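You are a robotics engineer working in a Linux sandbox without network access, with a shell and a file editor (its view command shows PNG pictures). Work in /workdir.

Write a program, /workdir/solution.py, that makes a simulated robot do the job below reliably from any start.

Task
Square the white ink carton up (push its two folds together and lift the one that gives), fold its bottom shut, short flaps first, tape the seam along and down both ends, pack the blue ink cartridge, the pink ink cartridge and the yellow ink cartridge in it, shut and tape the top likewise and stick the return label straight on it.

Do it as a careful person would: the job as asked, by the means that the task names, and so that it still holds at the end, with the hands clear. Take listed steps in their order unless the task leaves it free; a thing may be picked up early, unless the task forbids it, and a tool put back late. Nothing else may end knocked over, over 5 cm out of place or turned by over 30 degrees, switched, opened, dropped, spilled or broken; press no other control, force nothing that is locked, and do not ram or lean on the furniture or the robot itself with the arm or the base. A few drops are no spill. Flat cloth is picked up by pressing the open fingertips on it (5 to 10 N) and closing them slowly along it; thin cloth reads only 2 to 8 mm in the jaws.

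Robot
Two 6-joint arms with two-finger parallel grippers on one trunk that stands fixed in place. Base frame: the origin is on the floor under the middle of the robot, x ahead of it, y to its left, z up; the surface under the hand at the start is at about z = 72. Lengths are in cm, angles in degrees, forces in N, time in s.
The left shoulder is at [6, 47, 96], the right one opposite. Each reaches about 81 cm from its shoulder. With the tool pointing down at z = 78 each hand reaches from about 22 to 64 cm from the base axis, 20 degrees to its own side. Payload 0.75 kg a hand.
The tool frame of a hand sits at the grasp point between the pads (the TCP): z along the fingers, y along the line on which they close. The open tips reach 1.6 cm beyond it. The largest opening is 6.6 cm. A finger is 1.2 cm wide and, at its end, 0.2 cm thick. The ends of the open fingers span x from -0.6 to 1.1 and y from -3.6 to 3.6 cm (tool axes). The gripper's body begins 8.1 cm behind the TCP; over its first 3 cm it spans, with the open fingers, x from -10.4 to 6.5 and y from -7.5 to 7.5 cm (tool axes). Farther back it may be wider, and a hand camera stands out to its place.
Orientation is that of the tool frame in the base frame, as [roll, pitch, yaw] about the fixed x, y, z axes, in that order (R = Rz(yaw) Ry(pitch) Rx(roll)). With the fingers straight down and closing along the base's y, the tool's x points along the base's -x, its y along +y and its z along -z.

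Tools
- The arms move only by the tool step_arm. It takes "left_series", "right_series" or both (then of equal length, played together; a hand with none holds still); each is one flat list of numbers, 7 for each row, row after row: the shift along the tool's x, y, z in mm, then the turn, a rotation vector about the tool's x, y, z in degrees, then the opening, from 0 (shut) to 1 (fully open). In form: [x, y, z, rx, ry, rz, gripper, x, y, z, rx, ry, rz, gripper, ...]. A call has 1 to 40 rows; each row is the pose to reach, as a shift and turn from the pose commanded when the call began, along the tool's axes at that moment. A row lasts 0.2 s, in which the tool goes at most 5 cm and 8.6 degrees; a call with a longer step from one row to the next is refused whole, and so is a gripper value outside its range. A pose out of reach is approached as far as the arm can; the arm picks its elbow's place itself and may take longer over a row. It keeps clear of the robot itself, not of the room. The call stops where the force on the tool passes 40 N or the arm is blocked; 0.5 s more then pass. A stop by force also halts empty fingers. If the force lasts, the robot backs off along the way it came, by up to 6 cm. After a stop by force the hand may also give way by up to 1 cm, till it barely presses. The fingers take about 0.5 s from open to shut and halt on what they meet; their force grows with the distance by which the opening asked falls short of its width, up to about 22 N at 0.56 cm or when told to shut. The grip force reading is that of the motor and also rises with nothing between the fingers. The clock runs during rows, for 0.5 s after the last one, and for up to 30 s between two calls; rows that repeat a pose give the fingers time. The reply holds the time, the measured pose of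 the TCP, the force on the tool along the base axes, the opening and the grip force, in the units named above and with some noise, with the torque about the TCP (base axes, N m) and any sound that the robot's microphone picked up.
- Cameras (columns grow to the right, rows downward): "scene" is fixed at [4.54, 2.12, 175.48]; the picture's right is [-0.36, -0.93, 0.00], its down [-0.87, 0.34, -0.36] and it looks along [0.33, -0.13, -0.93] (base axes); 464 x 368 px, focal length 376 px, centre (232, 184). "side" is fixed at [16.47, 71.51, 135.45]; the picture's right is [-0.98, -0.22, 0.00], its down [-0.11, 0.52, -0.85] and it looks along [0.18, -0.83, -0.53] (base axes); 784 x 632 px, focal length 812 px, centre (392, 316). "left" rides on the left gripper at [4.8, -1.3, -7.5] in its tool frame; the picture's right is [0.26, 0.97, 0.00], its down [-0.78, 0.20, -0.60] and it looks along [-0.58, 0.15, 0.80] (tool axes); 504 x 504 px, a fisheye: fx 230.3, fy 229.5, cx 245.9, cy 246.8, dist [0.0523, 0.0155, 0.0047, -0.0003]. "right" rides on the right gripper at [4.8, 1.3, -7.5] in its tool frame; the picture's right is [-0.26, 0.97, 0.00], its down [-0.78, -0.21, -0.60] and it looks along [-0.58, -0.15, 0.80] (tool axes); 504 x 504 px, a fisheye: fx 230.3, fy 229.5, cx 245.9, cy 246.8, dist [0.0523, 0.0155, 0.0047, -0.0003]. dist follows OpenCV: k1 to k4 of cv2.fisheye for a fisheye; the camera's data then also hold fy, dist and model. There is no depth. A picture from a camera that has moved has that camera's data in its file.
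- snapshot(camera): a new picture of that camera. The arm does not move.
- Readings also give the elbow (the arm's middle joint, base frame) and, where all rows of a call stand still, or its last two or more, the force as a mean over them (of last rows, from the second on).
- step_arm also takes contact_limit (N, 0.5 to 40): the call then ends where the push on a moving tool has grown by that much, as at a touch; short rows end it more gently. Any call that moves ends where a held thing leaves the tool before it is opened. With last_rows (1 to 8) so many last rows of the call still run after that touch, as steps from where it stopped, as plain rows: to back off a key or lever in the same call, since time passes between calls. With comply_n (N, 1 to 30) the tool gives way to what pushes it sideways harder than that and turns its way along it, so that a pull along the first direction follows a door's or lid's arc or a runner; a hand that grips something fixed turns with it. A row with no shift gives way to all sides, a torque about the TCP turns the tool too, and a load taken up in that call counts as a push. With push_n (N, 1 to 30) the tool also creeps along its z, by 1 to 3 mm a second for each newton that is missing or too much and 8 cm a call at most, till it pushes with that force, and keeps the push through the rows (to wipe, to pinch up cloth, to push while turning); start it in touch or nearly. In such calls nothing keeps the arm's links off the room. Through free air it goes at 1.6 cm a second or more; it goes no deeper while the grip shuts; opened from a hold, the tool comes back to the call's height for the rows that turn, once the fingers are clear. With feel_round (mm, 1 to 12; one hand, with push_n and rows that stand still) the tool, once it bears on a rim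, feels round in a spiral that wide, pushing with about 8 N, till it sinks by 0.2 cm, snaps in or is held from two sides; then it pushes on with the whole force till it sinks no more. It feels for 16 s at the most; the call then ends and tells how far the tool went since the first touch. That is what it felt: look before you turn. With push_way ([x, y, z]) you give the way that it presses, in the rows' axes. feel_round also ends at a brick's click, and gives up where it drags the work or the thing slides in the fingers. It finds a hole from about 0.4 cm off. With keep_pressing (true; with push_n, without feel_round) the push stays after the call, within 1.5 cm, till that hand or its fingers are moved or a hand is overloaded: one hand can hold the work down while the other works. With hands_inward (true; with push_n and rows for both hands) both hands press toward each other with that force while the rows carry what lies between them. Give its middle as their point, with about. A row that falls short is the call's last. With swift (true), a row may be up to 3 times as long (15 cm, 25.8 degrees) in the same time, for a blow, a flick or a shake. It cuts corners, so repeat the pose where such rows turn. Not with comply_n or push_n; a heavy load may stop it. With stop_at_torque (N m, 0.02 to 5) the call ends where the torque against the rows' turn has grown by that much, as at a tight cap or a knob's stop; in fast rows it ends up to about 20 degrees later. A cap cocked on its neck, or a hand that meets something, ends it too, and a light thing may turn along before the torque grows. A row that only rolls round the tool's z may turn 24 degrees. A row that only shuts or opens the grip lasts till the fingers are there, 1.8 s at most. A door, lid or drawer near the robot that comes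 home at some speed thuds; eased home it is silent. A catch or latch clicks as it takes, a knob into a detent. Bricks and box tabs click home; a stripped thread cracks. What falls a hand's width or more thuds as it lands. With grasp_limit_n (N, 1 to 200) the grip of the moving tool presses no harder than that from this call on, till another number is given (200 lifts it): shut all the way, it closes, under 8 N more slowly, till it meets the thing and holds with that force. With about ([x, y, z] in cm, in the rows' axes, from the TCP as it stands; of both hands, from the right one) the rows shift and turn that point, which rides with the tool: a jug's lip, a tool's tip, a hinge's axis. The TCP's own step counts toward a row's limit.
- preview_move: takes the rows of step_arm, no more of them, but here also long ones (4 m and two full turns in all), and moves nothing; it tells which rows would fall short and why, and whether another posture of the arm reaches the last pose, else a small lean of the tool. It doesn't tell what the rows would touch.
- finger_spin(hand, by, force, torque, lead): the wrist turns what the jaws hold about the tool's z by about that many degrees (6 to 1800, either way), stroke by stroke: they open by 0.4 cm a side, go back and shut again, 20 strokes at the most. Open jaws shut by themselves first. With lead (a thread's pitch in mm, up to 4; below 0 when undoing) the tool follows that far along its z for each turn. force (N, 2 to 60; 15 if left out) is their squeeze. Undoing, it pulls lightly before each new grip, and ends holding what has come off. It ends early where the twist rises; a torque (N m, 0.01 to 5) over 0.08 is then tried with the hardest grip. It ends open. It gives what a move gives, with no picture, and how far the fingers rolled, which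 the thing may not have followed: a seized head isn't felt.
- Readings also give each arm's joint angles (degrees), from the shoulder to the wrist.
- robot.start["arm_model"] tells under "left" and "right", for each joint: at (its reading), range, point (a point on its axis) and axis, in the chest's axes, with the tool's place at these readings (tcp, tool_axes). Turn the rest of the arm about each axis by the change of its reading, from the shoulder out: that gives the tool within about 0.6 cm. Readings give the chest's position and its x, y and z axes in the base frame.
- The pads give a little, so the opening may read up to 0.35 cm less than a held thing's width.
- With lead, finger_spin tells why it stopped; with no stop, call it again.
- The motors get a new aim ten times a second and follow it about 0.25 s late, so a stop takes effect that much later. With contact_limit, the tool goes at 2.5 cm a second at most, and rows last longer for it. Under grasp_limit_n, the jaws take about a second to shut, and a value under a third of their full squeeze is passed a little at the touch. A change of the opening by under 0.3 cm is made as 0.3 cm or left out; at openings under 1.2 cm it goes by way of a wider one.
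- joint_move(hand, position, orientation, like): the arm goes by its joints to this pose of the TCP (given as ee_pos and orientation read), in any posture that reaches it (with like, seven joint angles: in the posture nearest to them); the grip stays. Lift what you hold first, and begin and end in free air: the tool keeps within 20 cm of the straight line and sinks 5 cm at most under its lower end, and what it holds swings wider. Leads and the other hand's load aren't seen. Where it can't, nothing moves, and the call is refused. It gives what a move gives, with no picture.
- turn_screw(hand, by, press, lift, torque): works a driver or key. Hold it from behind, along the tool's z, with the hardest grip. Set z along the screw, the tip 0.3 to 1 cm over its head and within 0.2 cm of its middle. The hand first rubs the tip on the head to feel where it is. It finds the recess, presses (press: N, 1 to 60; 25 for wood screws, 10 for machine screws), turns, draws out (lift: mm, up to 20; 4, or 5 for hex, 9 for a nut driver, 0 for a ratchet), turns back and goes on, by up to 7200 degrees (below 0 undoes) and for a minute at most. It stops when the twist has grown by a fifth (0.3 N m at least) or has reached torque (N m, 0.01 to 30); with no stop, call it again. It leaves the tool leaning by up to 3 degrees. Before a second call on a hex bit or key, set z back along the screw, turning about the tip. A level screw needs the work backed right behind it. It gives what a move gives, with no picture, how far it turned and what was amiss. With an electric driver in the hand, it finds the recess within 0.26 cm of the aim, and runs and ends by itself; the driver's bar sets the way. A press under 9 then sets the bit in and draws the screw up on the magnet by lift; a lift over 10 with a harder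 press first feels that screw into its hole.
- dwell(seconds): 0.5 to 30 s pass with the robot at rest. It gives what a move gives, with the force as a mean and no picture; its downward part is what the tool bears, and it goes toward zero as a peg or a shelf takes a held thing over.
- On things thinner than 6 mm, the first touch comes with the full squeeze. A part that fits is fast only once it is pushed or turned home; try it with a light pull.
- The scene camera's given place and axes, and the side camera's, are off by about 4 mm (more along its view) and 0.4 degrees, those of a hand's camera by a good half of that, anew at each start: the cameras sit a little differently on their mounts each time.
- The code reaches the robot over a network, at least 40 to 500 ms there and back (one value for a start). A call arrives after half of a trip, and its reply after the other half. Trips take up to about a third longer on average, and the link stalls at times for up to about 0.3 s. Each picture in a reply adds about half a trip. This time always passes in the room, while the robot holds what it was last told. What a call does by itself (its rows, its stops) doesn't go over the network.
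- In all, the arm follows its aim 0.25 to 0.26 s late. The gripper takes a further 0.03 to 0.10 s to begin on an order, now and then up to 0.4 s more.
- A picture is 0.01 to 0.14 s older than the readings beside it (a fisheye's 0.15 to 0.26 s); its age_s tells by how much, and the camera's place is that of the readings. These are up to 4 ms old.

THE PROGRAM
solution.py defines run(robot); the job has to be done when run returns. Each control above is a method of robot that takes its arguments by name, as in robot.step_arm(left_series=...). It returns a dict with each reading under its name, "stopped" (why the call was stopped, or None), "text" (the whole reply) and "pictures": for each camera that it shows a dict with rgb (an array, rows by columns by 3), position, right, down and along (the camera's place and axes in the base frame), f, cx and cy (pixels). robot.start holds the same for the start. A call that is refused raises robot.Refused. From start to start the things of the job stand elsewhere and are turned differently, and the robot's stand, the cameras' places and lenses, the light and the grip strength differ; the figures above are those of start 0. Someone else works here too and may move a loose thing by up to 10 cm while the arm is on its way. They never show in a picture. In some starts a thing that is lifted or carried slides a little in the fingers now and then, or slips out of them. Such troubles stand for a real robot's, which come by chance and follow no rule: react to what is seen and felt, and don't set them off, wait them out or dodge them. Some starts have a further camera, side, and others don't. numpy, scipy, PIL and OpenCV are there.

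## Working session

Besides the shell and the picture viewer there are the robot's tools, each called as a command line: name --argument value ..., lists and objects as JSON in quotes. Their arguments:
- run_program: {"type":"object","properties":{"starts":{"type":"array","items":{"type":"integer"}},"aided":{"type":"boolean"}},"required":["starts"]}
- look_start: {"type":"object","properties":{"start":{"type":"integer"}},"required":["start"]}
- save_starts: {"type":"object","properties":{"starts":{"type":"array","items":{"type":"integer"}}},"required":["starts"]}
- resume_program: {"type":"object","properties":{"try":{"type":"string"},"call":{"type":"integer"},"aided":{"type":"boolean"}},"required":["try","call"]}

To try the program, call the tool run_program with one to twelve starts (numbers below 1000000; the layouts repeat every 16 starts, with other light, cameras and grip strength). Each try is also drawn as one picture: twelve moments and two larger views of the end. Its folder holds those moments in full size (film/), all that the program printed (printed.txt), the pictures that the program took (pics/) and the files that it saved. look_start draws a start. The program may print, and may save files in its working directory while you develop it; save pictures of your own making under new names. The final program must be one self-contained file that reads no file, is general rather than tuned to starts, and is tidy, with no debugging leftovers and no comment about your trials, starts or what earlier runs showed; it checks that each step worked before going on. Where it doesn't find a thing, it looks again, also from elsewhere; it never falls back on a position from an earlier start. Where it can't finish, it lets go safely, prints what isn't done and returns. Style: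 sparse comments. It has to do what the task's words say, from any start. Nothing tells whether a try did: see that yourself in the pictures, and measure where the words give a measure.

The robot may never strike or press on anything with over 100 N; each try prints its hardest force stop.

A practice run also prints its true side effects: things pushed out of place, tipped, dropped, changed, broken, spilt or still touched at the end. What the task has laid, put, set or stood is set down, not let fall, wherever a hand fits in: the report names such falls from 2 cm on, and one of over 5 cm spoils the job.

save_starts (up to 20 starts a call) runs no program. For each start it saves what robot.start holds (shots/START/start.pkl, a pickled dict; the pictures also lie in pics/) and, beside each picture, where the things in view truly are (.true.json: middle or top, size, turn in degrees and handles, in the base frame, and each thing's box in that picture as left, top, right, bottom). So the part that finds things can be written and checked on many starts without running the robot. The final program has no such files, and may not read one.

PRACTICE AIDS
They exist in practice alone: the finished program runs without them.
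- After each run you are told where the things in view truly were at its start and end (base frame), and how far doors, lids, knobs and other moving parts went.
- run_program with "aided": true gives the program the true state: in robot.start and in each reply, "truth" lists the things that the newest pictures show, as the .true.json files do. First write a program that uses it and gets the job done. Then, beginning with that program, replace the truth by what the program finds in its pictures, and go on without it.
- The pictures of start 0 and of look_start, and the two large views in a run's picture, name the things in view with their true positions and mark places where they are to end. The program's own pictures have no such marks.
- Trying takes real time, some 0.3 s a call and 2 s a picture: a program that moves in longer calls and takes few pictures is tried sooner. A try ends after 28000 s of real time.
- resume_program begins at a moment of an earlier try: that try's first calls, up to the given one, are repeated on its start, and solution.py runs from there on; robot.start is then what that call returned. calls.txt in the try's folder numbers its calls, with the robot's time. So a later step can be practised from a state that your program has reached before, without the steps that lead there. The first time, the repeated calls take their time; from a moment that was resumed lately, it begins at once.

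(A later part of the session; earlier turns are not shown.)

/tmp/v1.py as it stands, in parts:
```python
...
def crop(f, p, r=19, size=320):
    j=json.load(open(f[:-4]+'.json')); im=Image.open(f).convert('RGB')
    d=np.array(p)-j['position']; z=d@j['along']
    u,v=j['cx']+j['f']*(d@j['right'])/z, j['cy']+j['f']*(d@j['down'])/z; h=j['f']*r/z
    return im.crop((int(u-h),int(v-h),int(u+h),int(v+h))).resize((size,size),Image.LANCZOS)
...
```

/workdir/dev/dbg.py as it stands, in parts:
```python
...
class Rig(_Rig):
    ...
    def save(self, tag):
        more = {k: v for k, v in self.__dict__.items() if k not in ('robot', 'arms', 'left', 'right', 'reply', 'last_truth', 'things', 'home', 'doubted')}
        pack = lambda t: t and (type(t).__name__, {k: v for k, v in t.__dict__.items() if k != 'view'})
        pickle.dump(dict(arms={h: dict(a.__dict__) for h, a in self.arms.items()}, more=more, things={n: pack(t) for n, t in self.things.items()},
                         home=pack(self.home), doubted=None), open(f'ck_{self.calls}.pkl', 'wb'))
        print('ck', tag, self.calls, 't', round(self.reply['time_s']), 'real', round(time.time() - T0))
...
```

View /tmp/top.png

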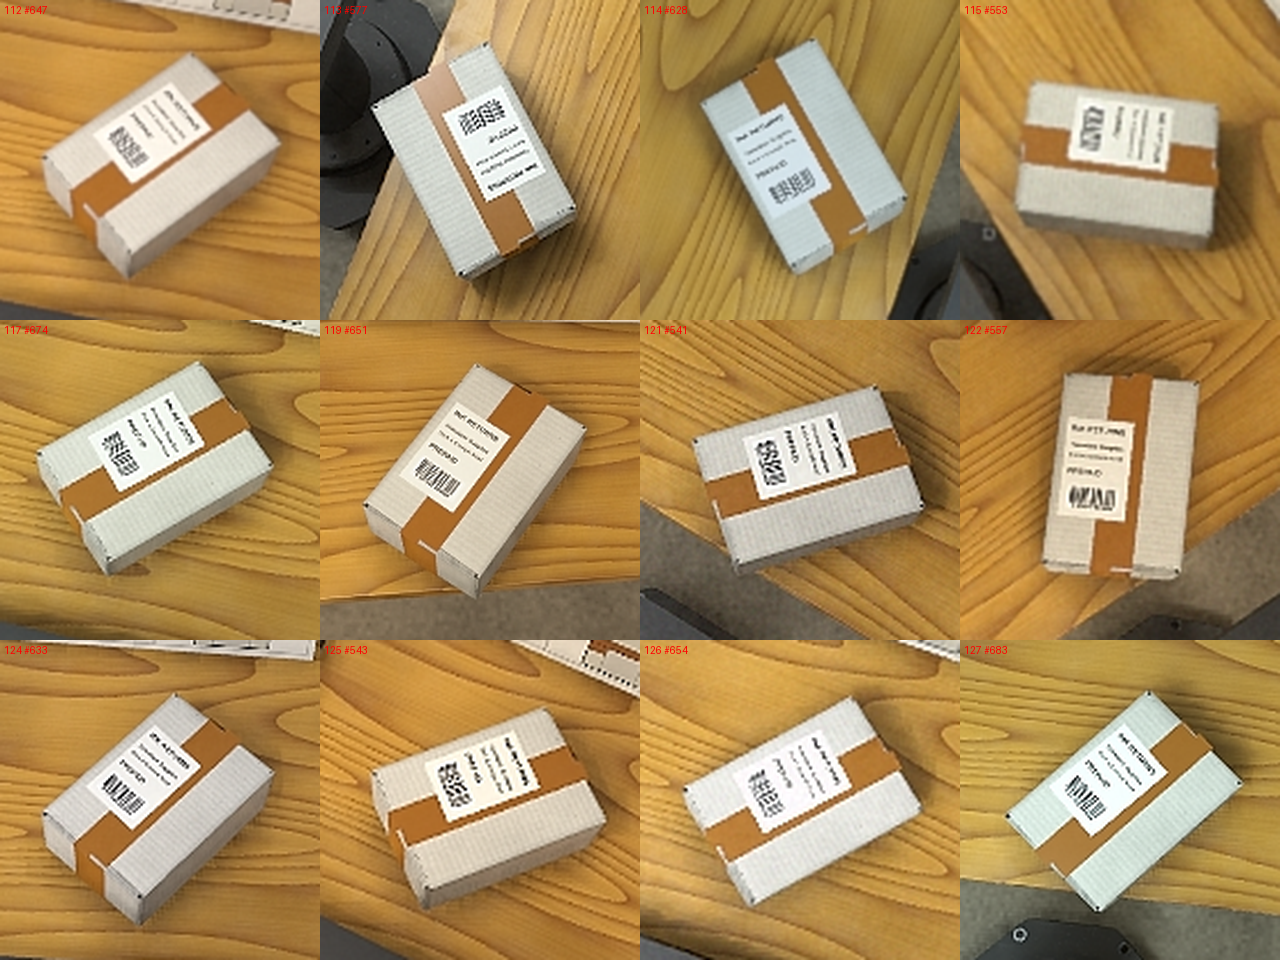

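View /tmp/bot.png

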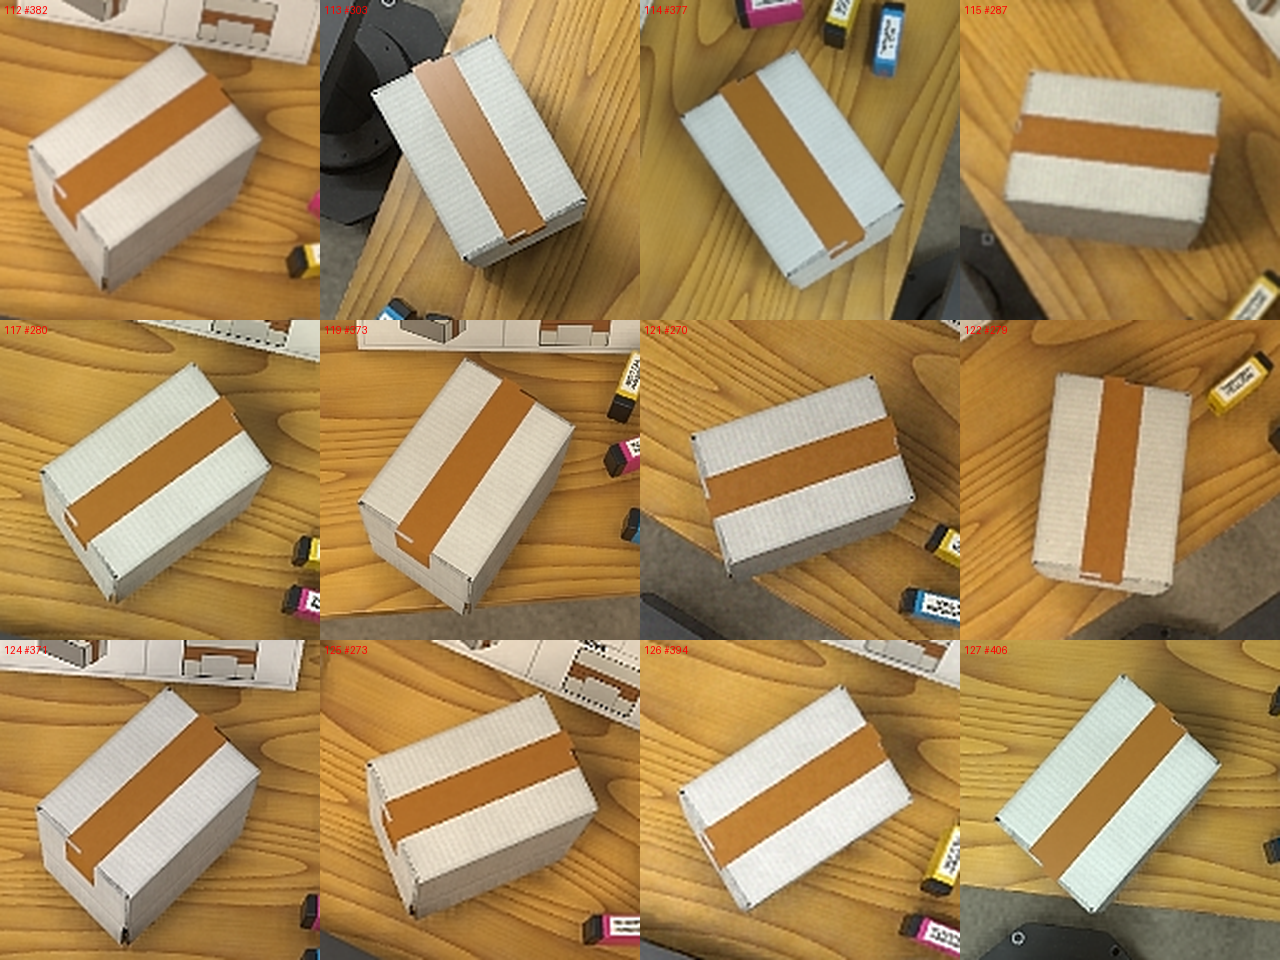

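```bash
cd /workdir; cat > /tmp/v2.py <<'EOF'
import glob, json, os, numpy as np
from PIL import Image, ImageDraw
S=(112,113,114,115,117,119,121,122,124,125,126,127)
W=Image.new('RGB',(1280,960))
for k,s in enumerate(S):
    im=Image.open(f'runs/098_start{s}/film.png').convert('RGB').crop((1020,600,1160,740)).resize((320,320),Image.LANCZOS)
    ImageDraw.Draw(im).text((4,4),str(s),fill=(255,0,0)); W.paste(im,(320*(k%4),320*(k//4)))
W.save('/tmp/ends.png')
W=Image.new('RGB',(1278,1064))
for k,s in enumerate(S):
    im=Image.open(sorted(glob.glob(f'runs/098_start{s}/film/*.png'))[-1]).convert('RGB').resize((426,266),Image.LANCZOS)
    ImageDraw.Draw(im).text((4,4),str(s),fill=(255,0,0)); W.paste(im,(426*(k%3),266*(k//3)))
W.save('/tmp/last.png')
EOF
python3 /tmp/v2.py
```

```text
(no output)
```

View /tmp/ends.png

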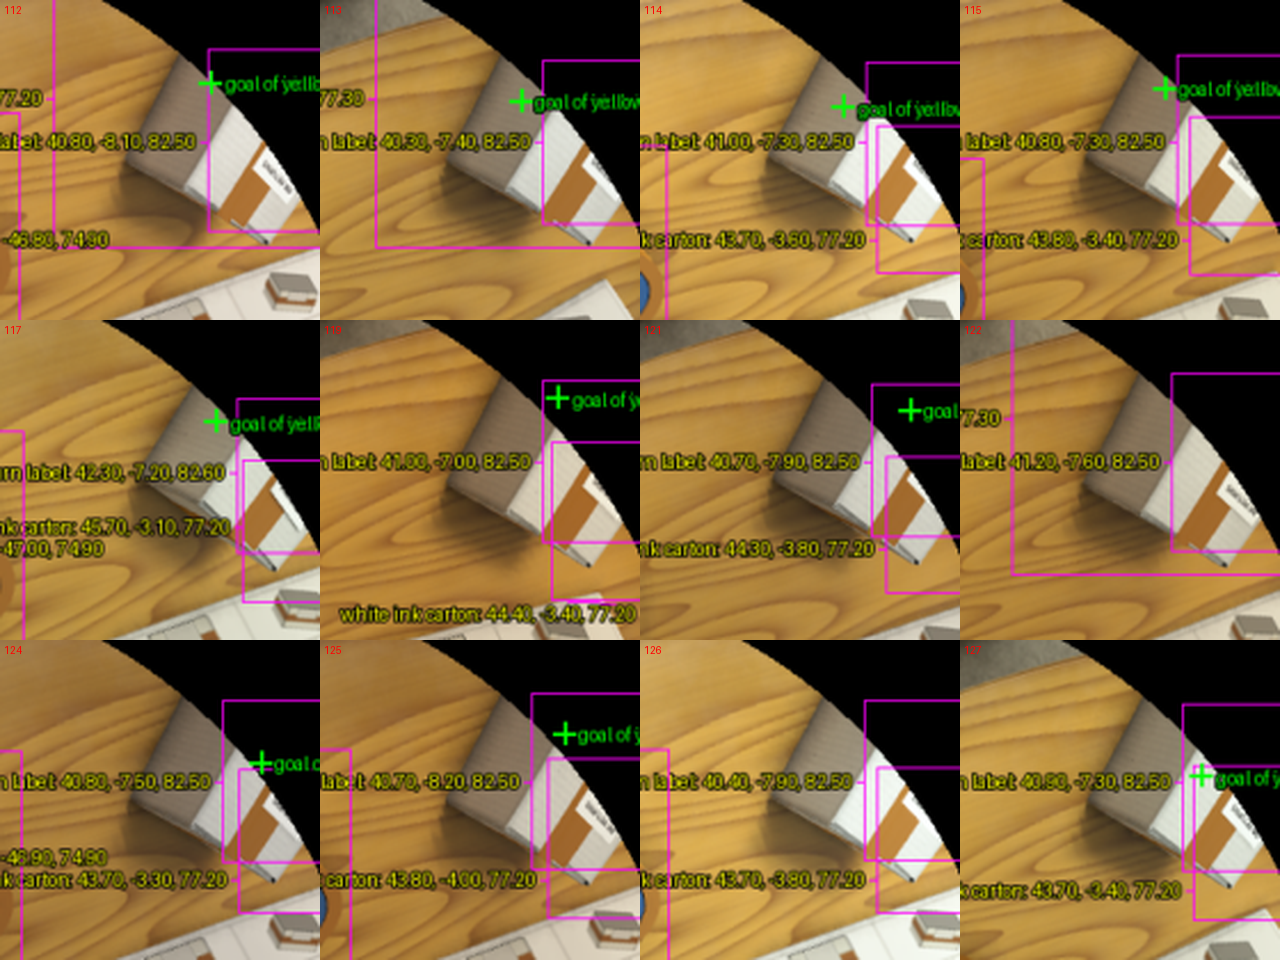

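View /tmp/last.png

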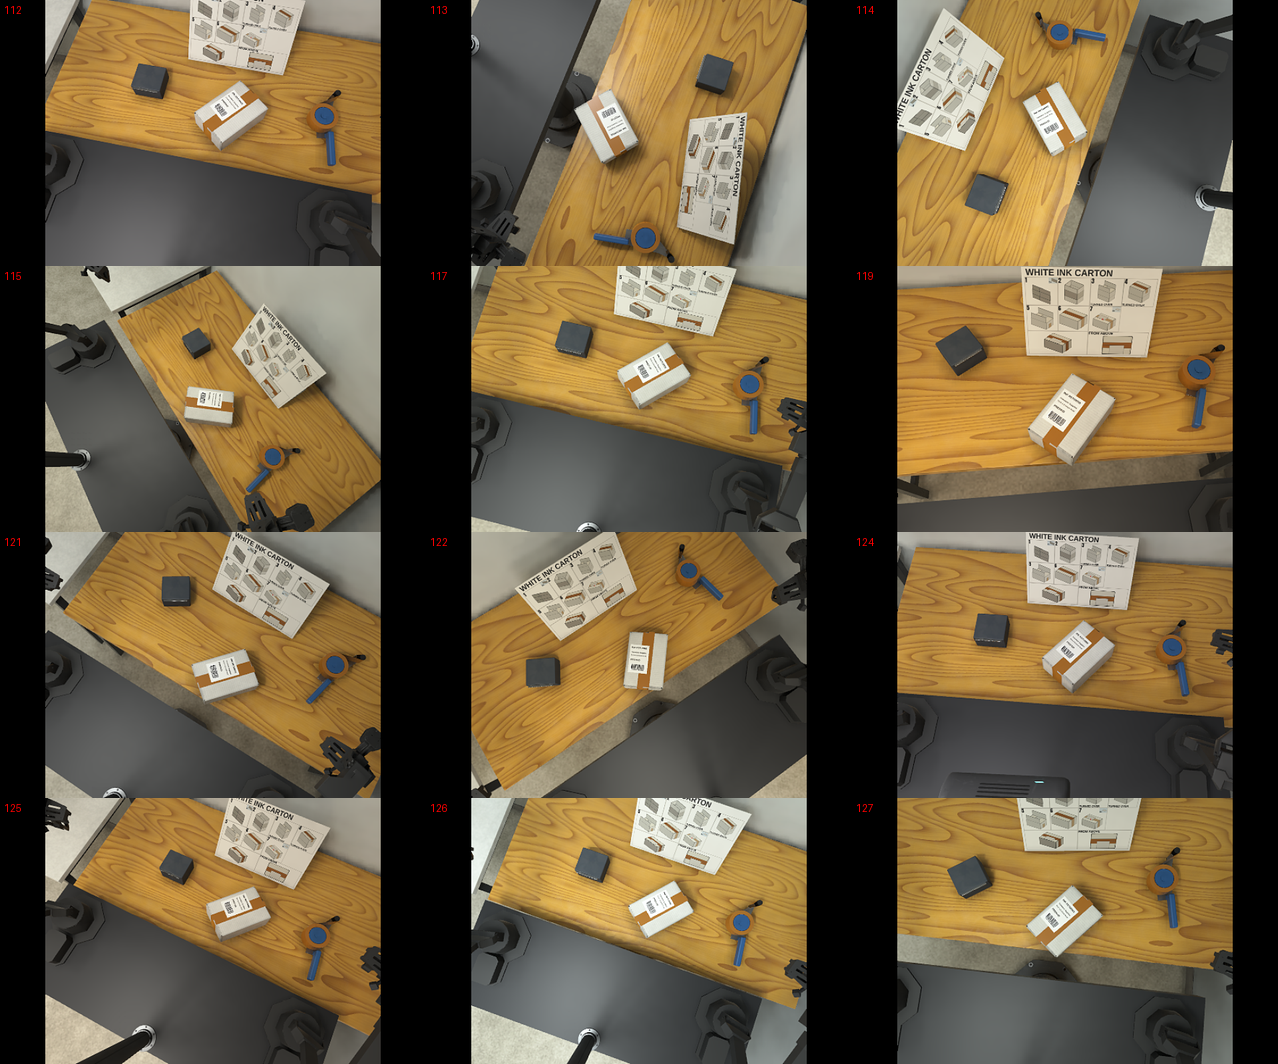

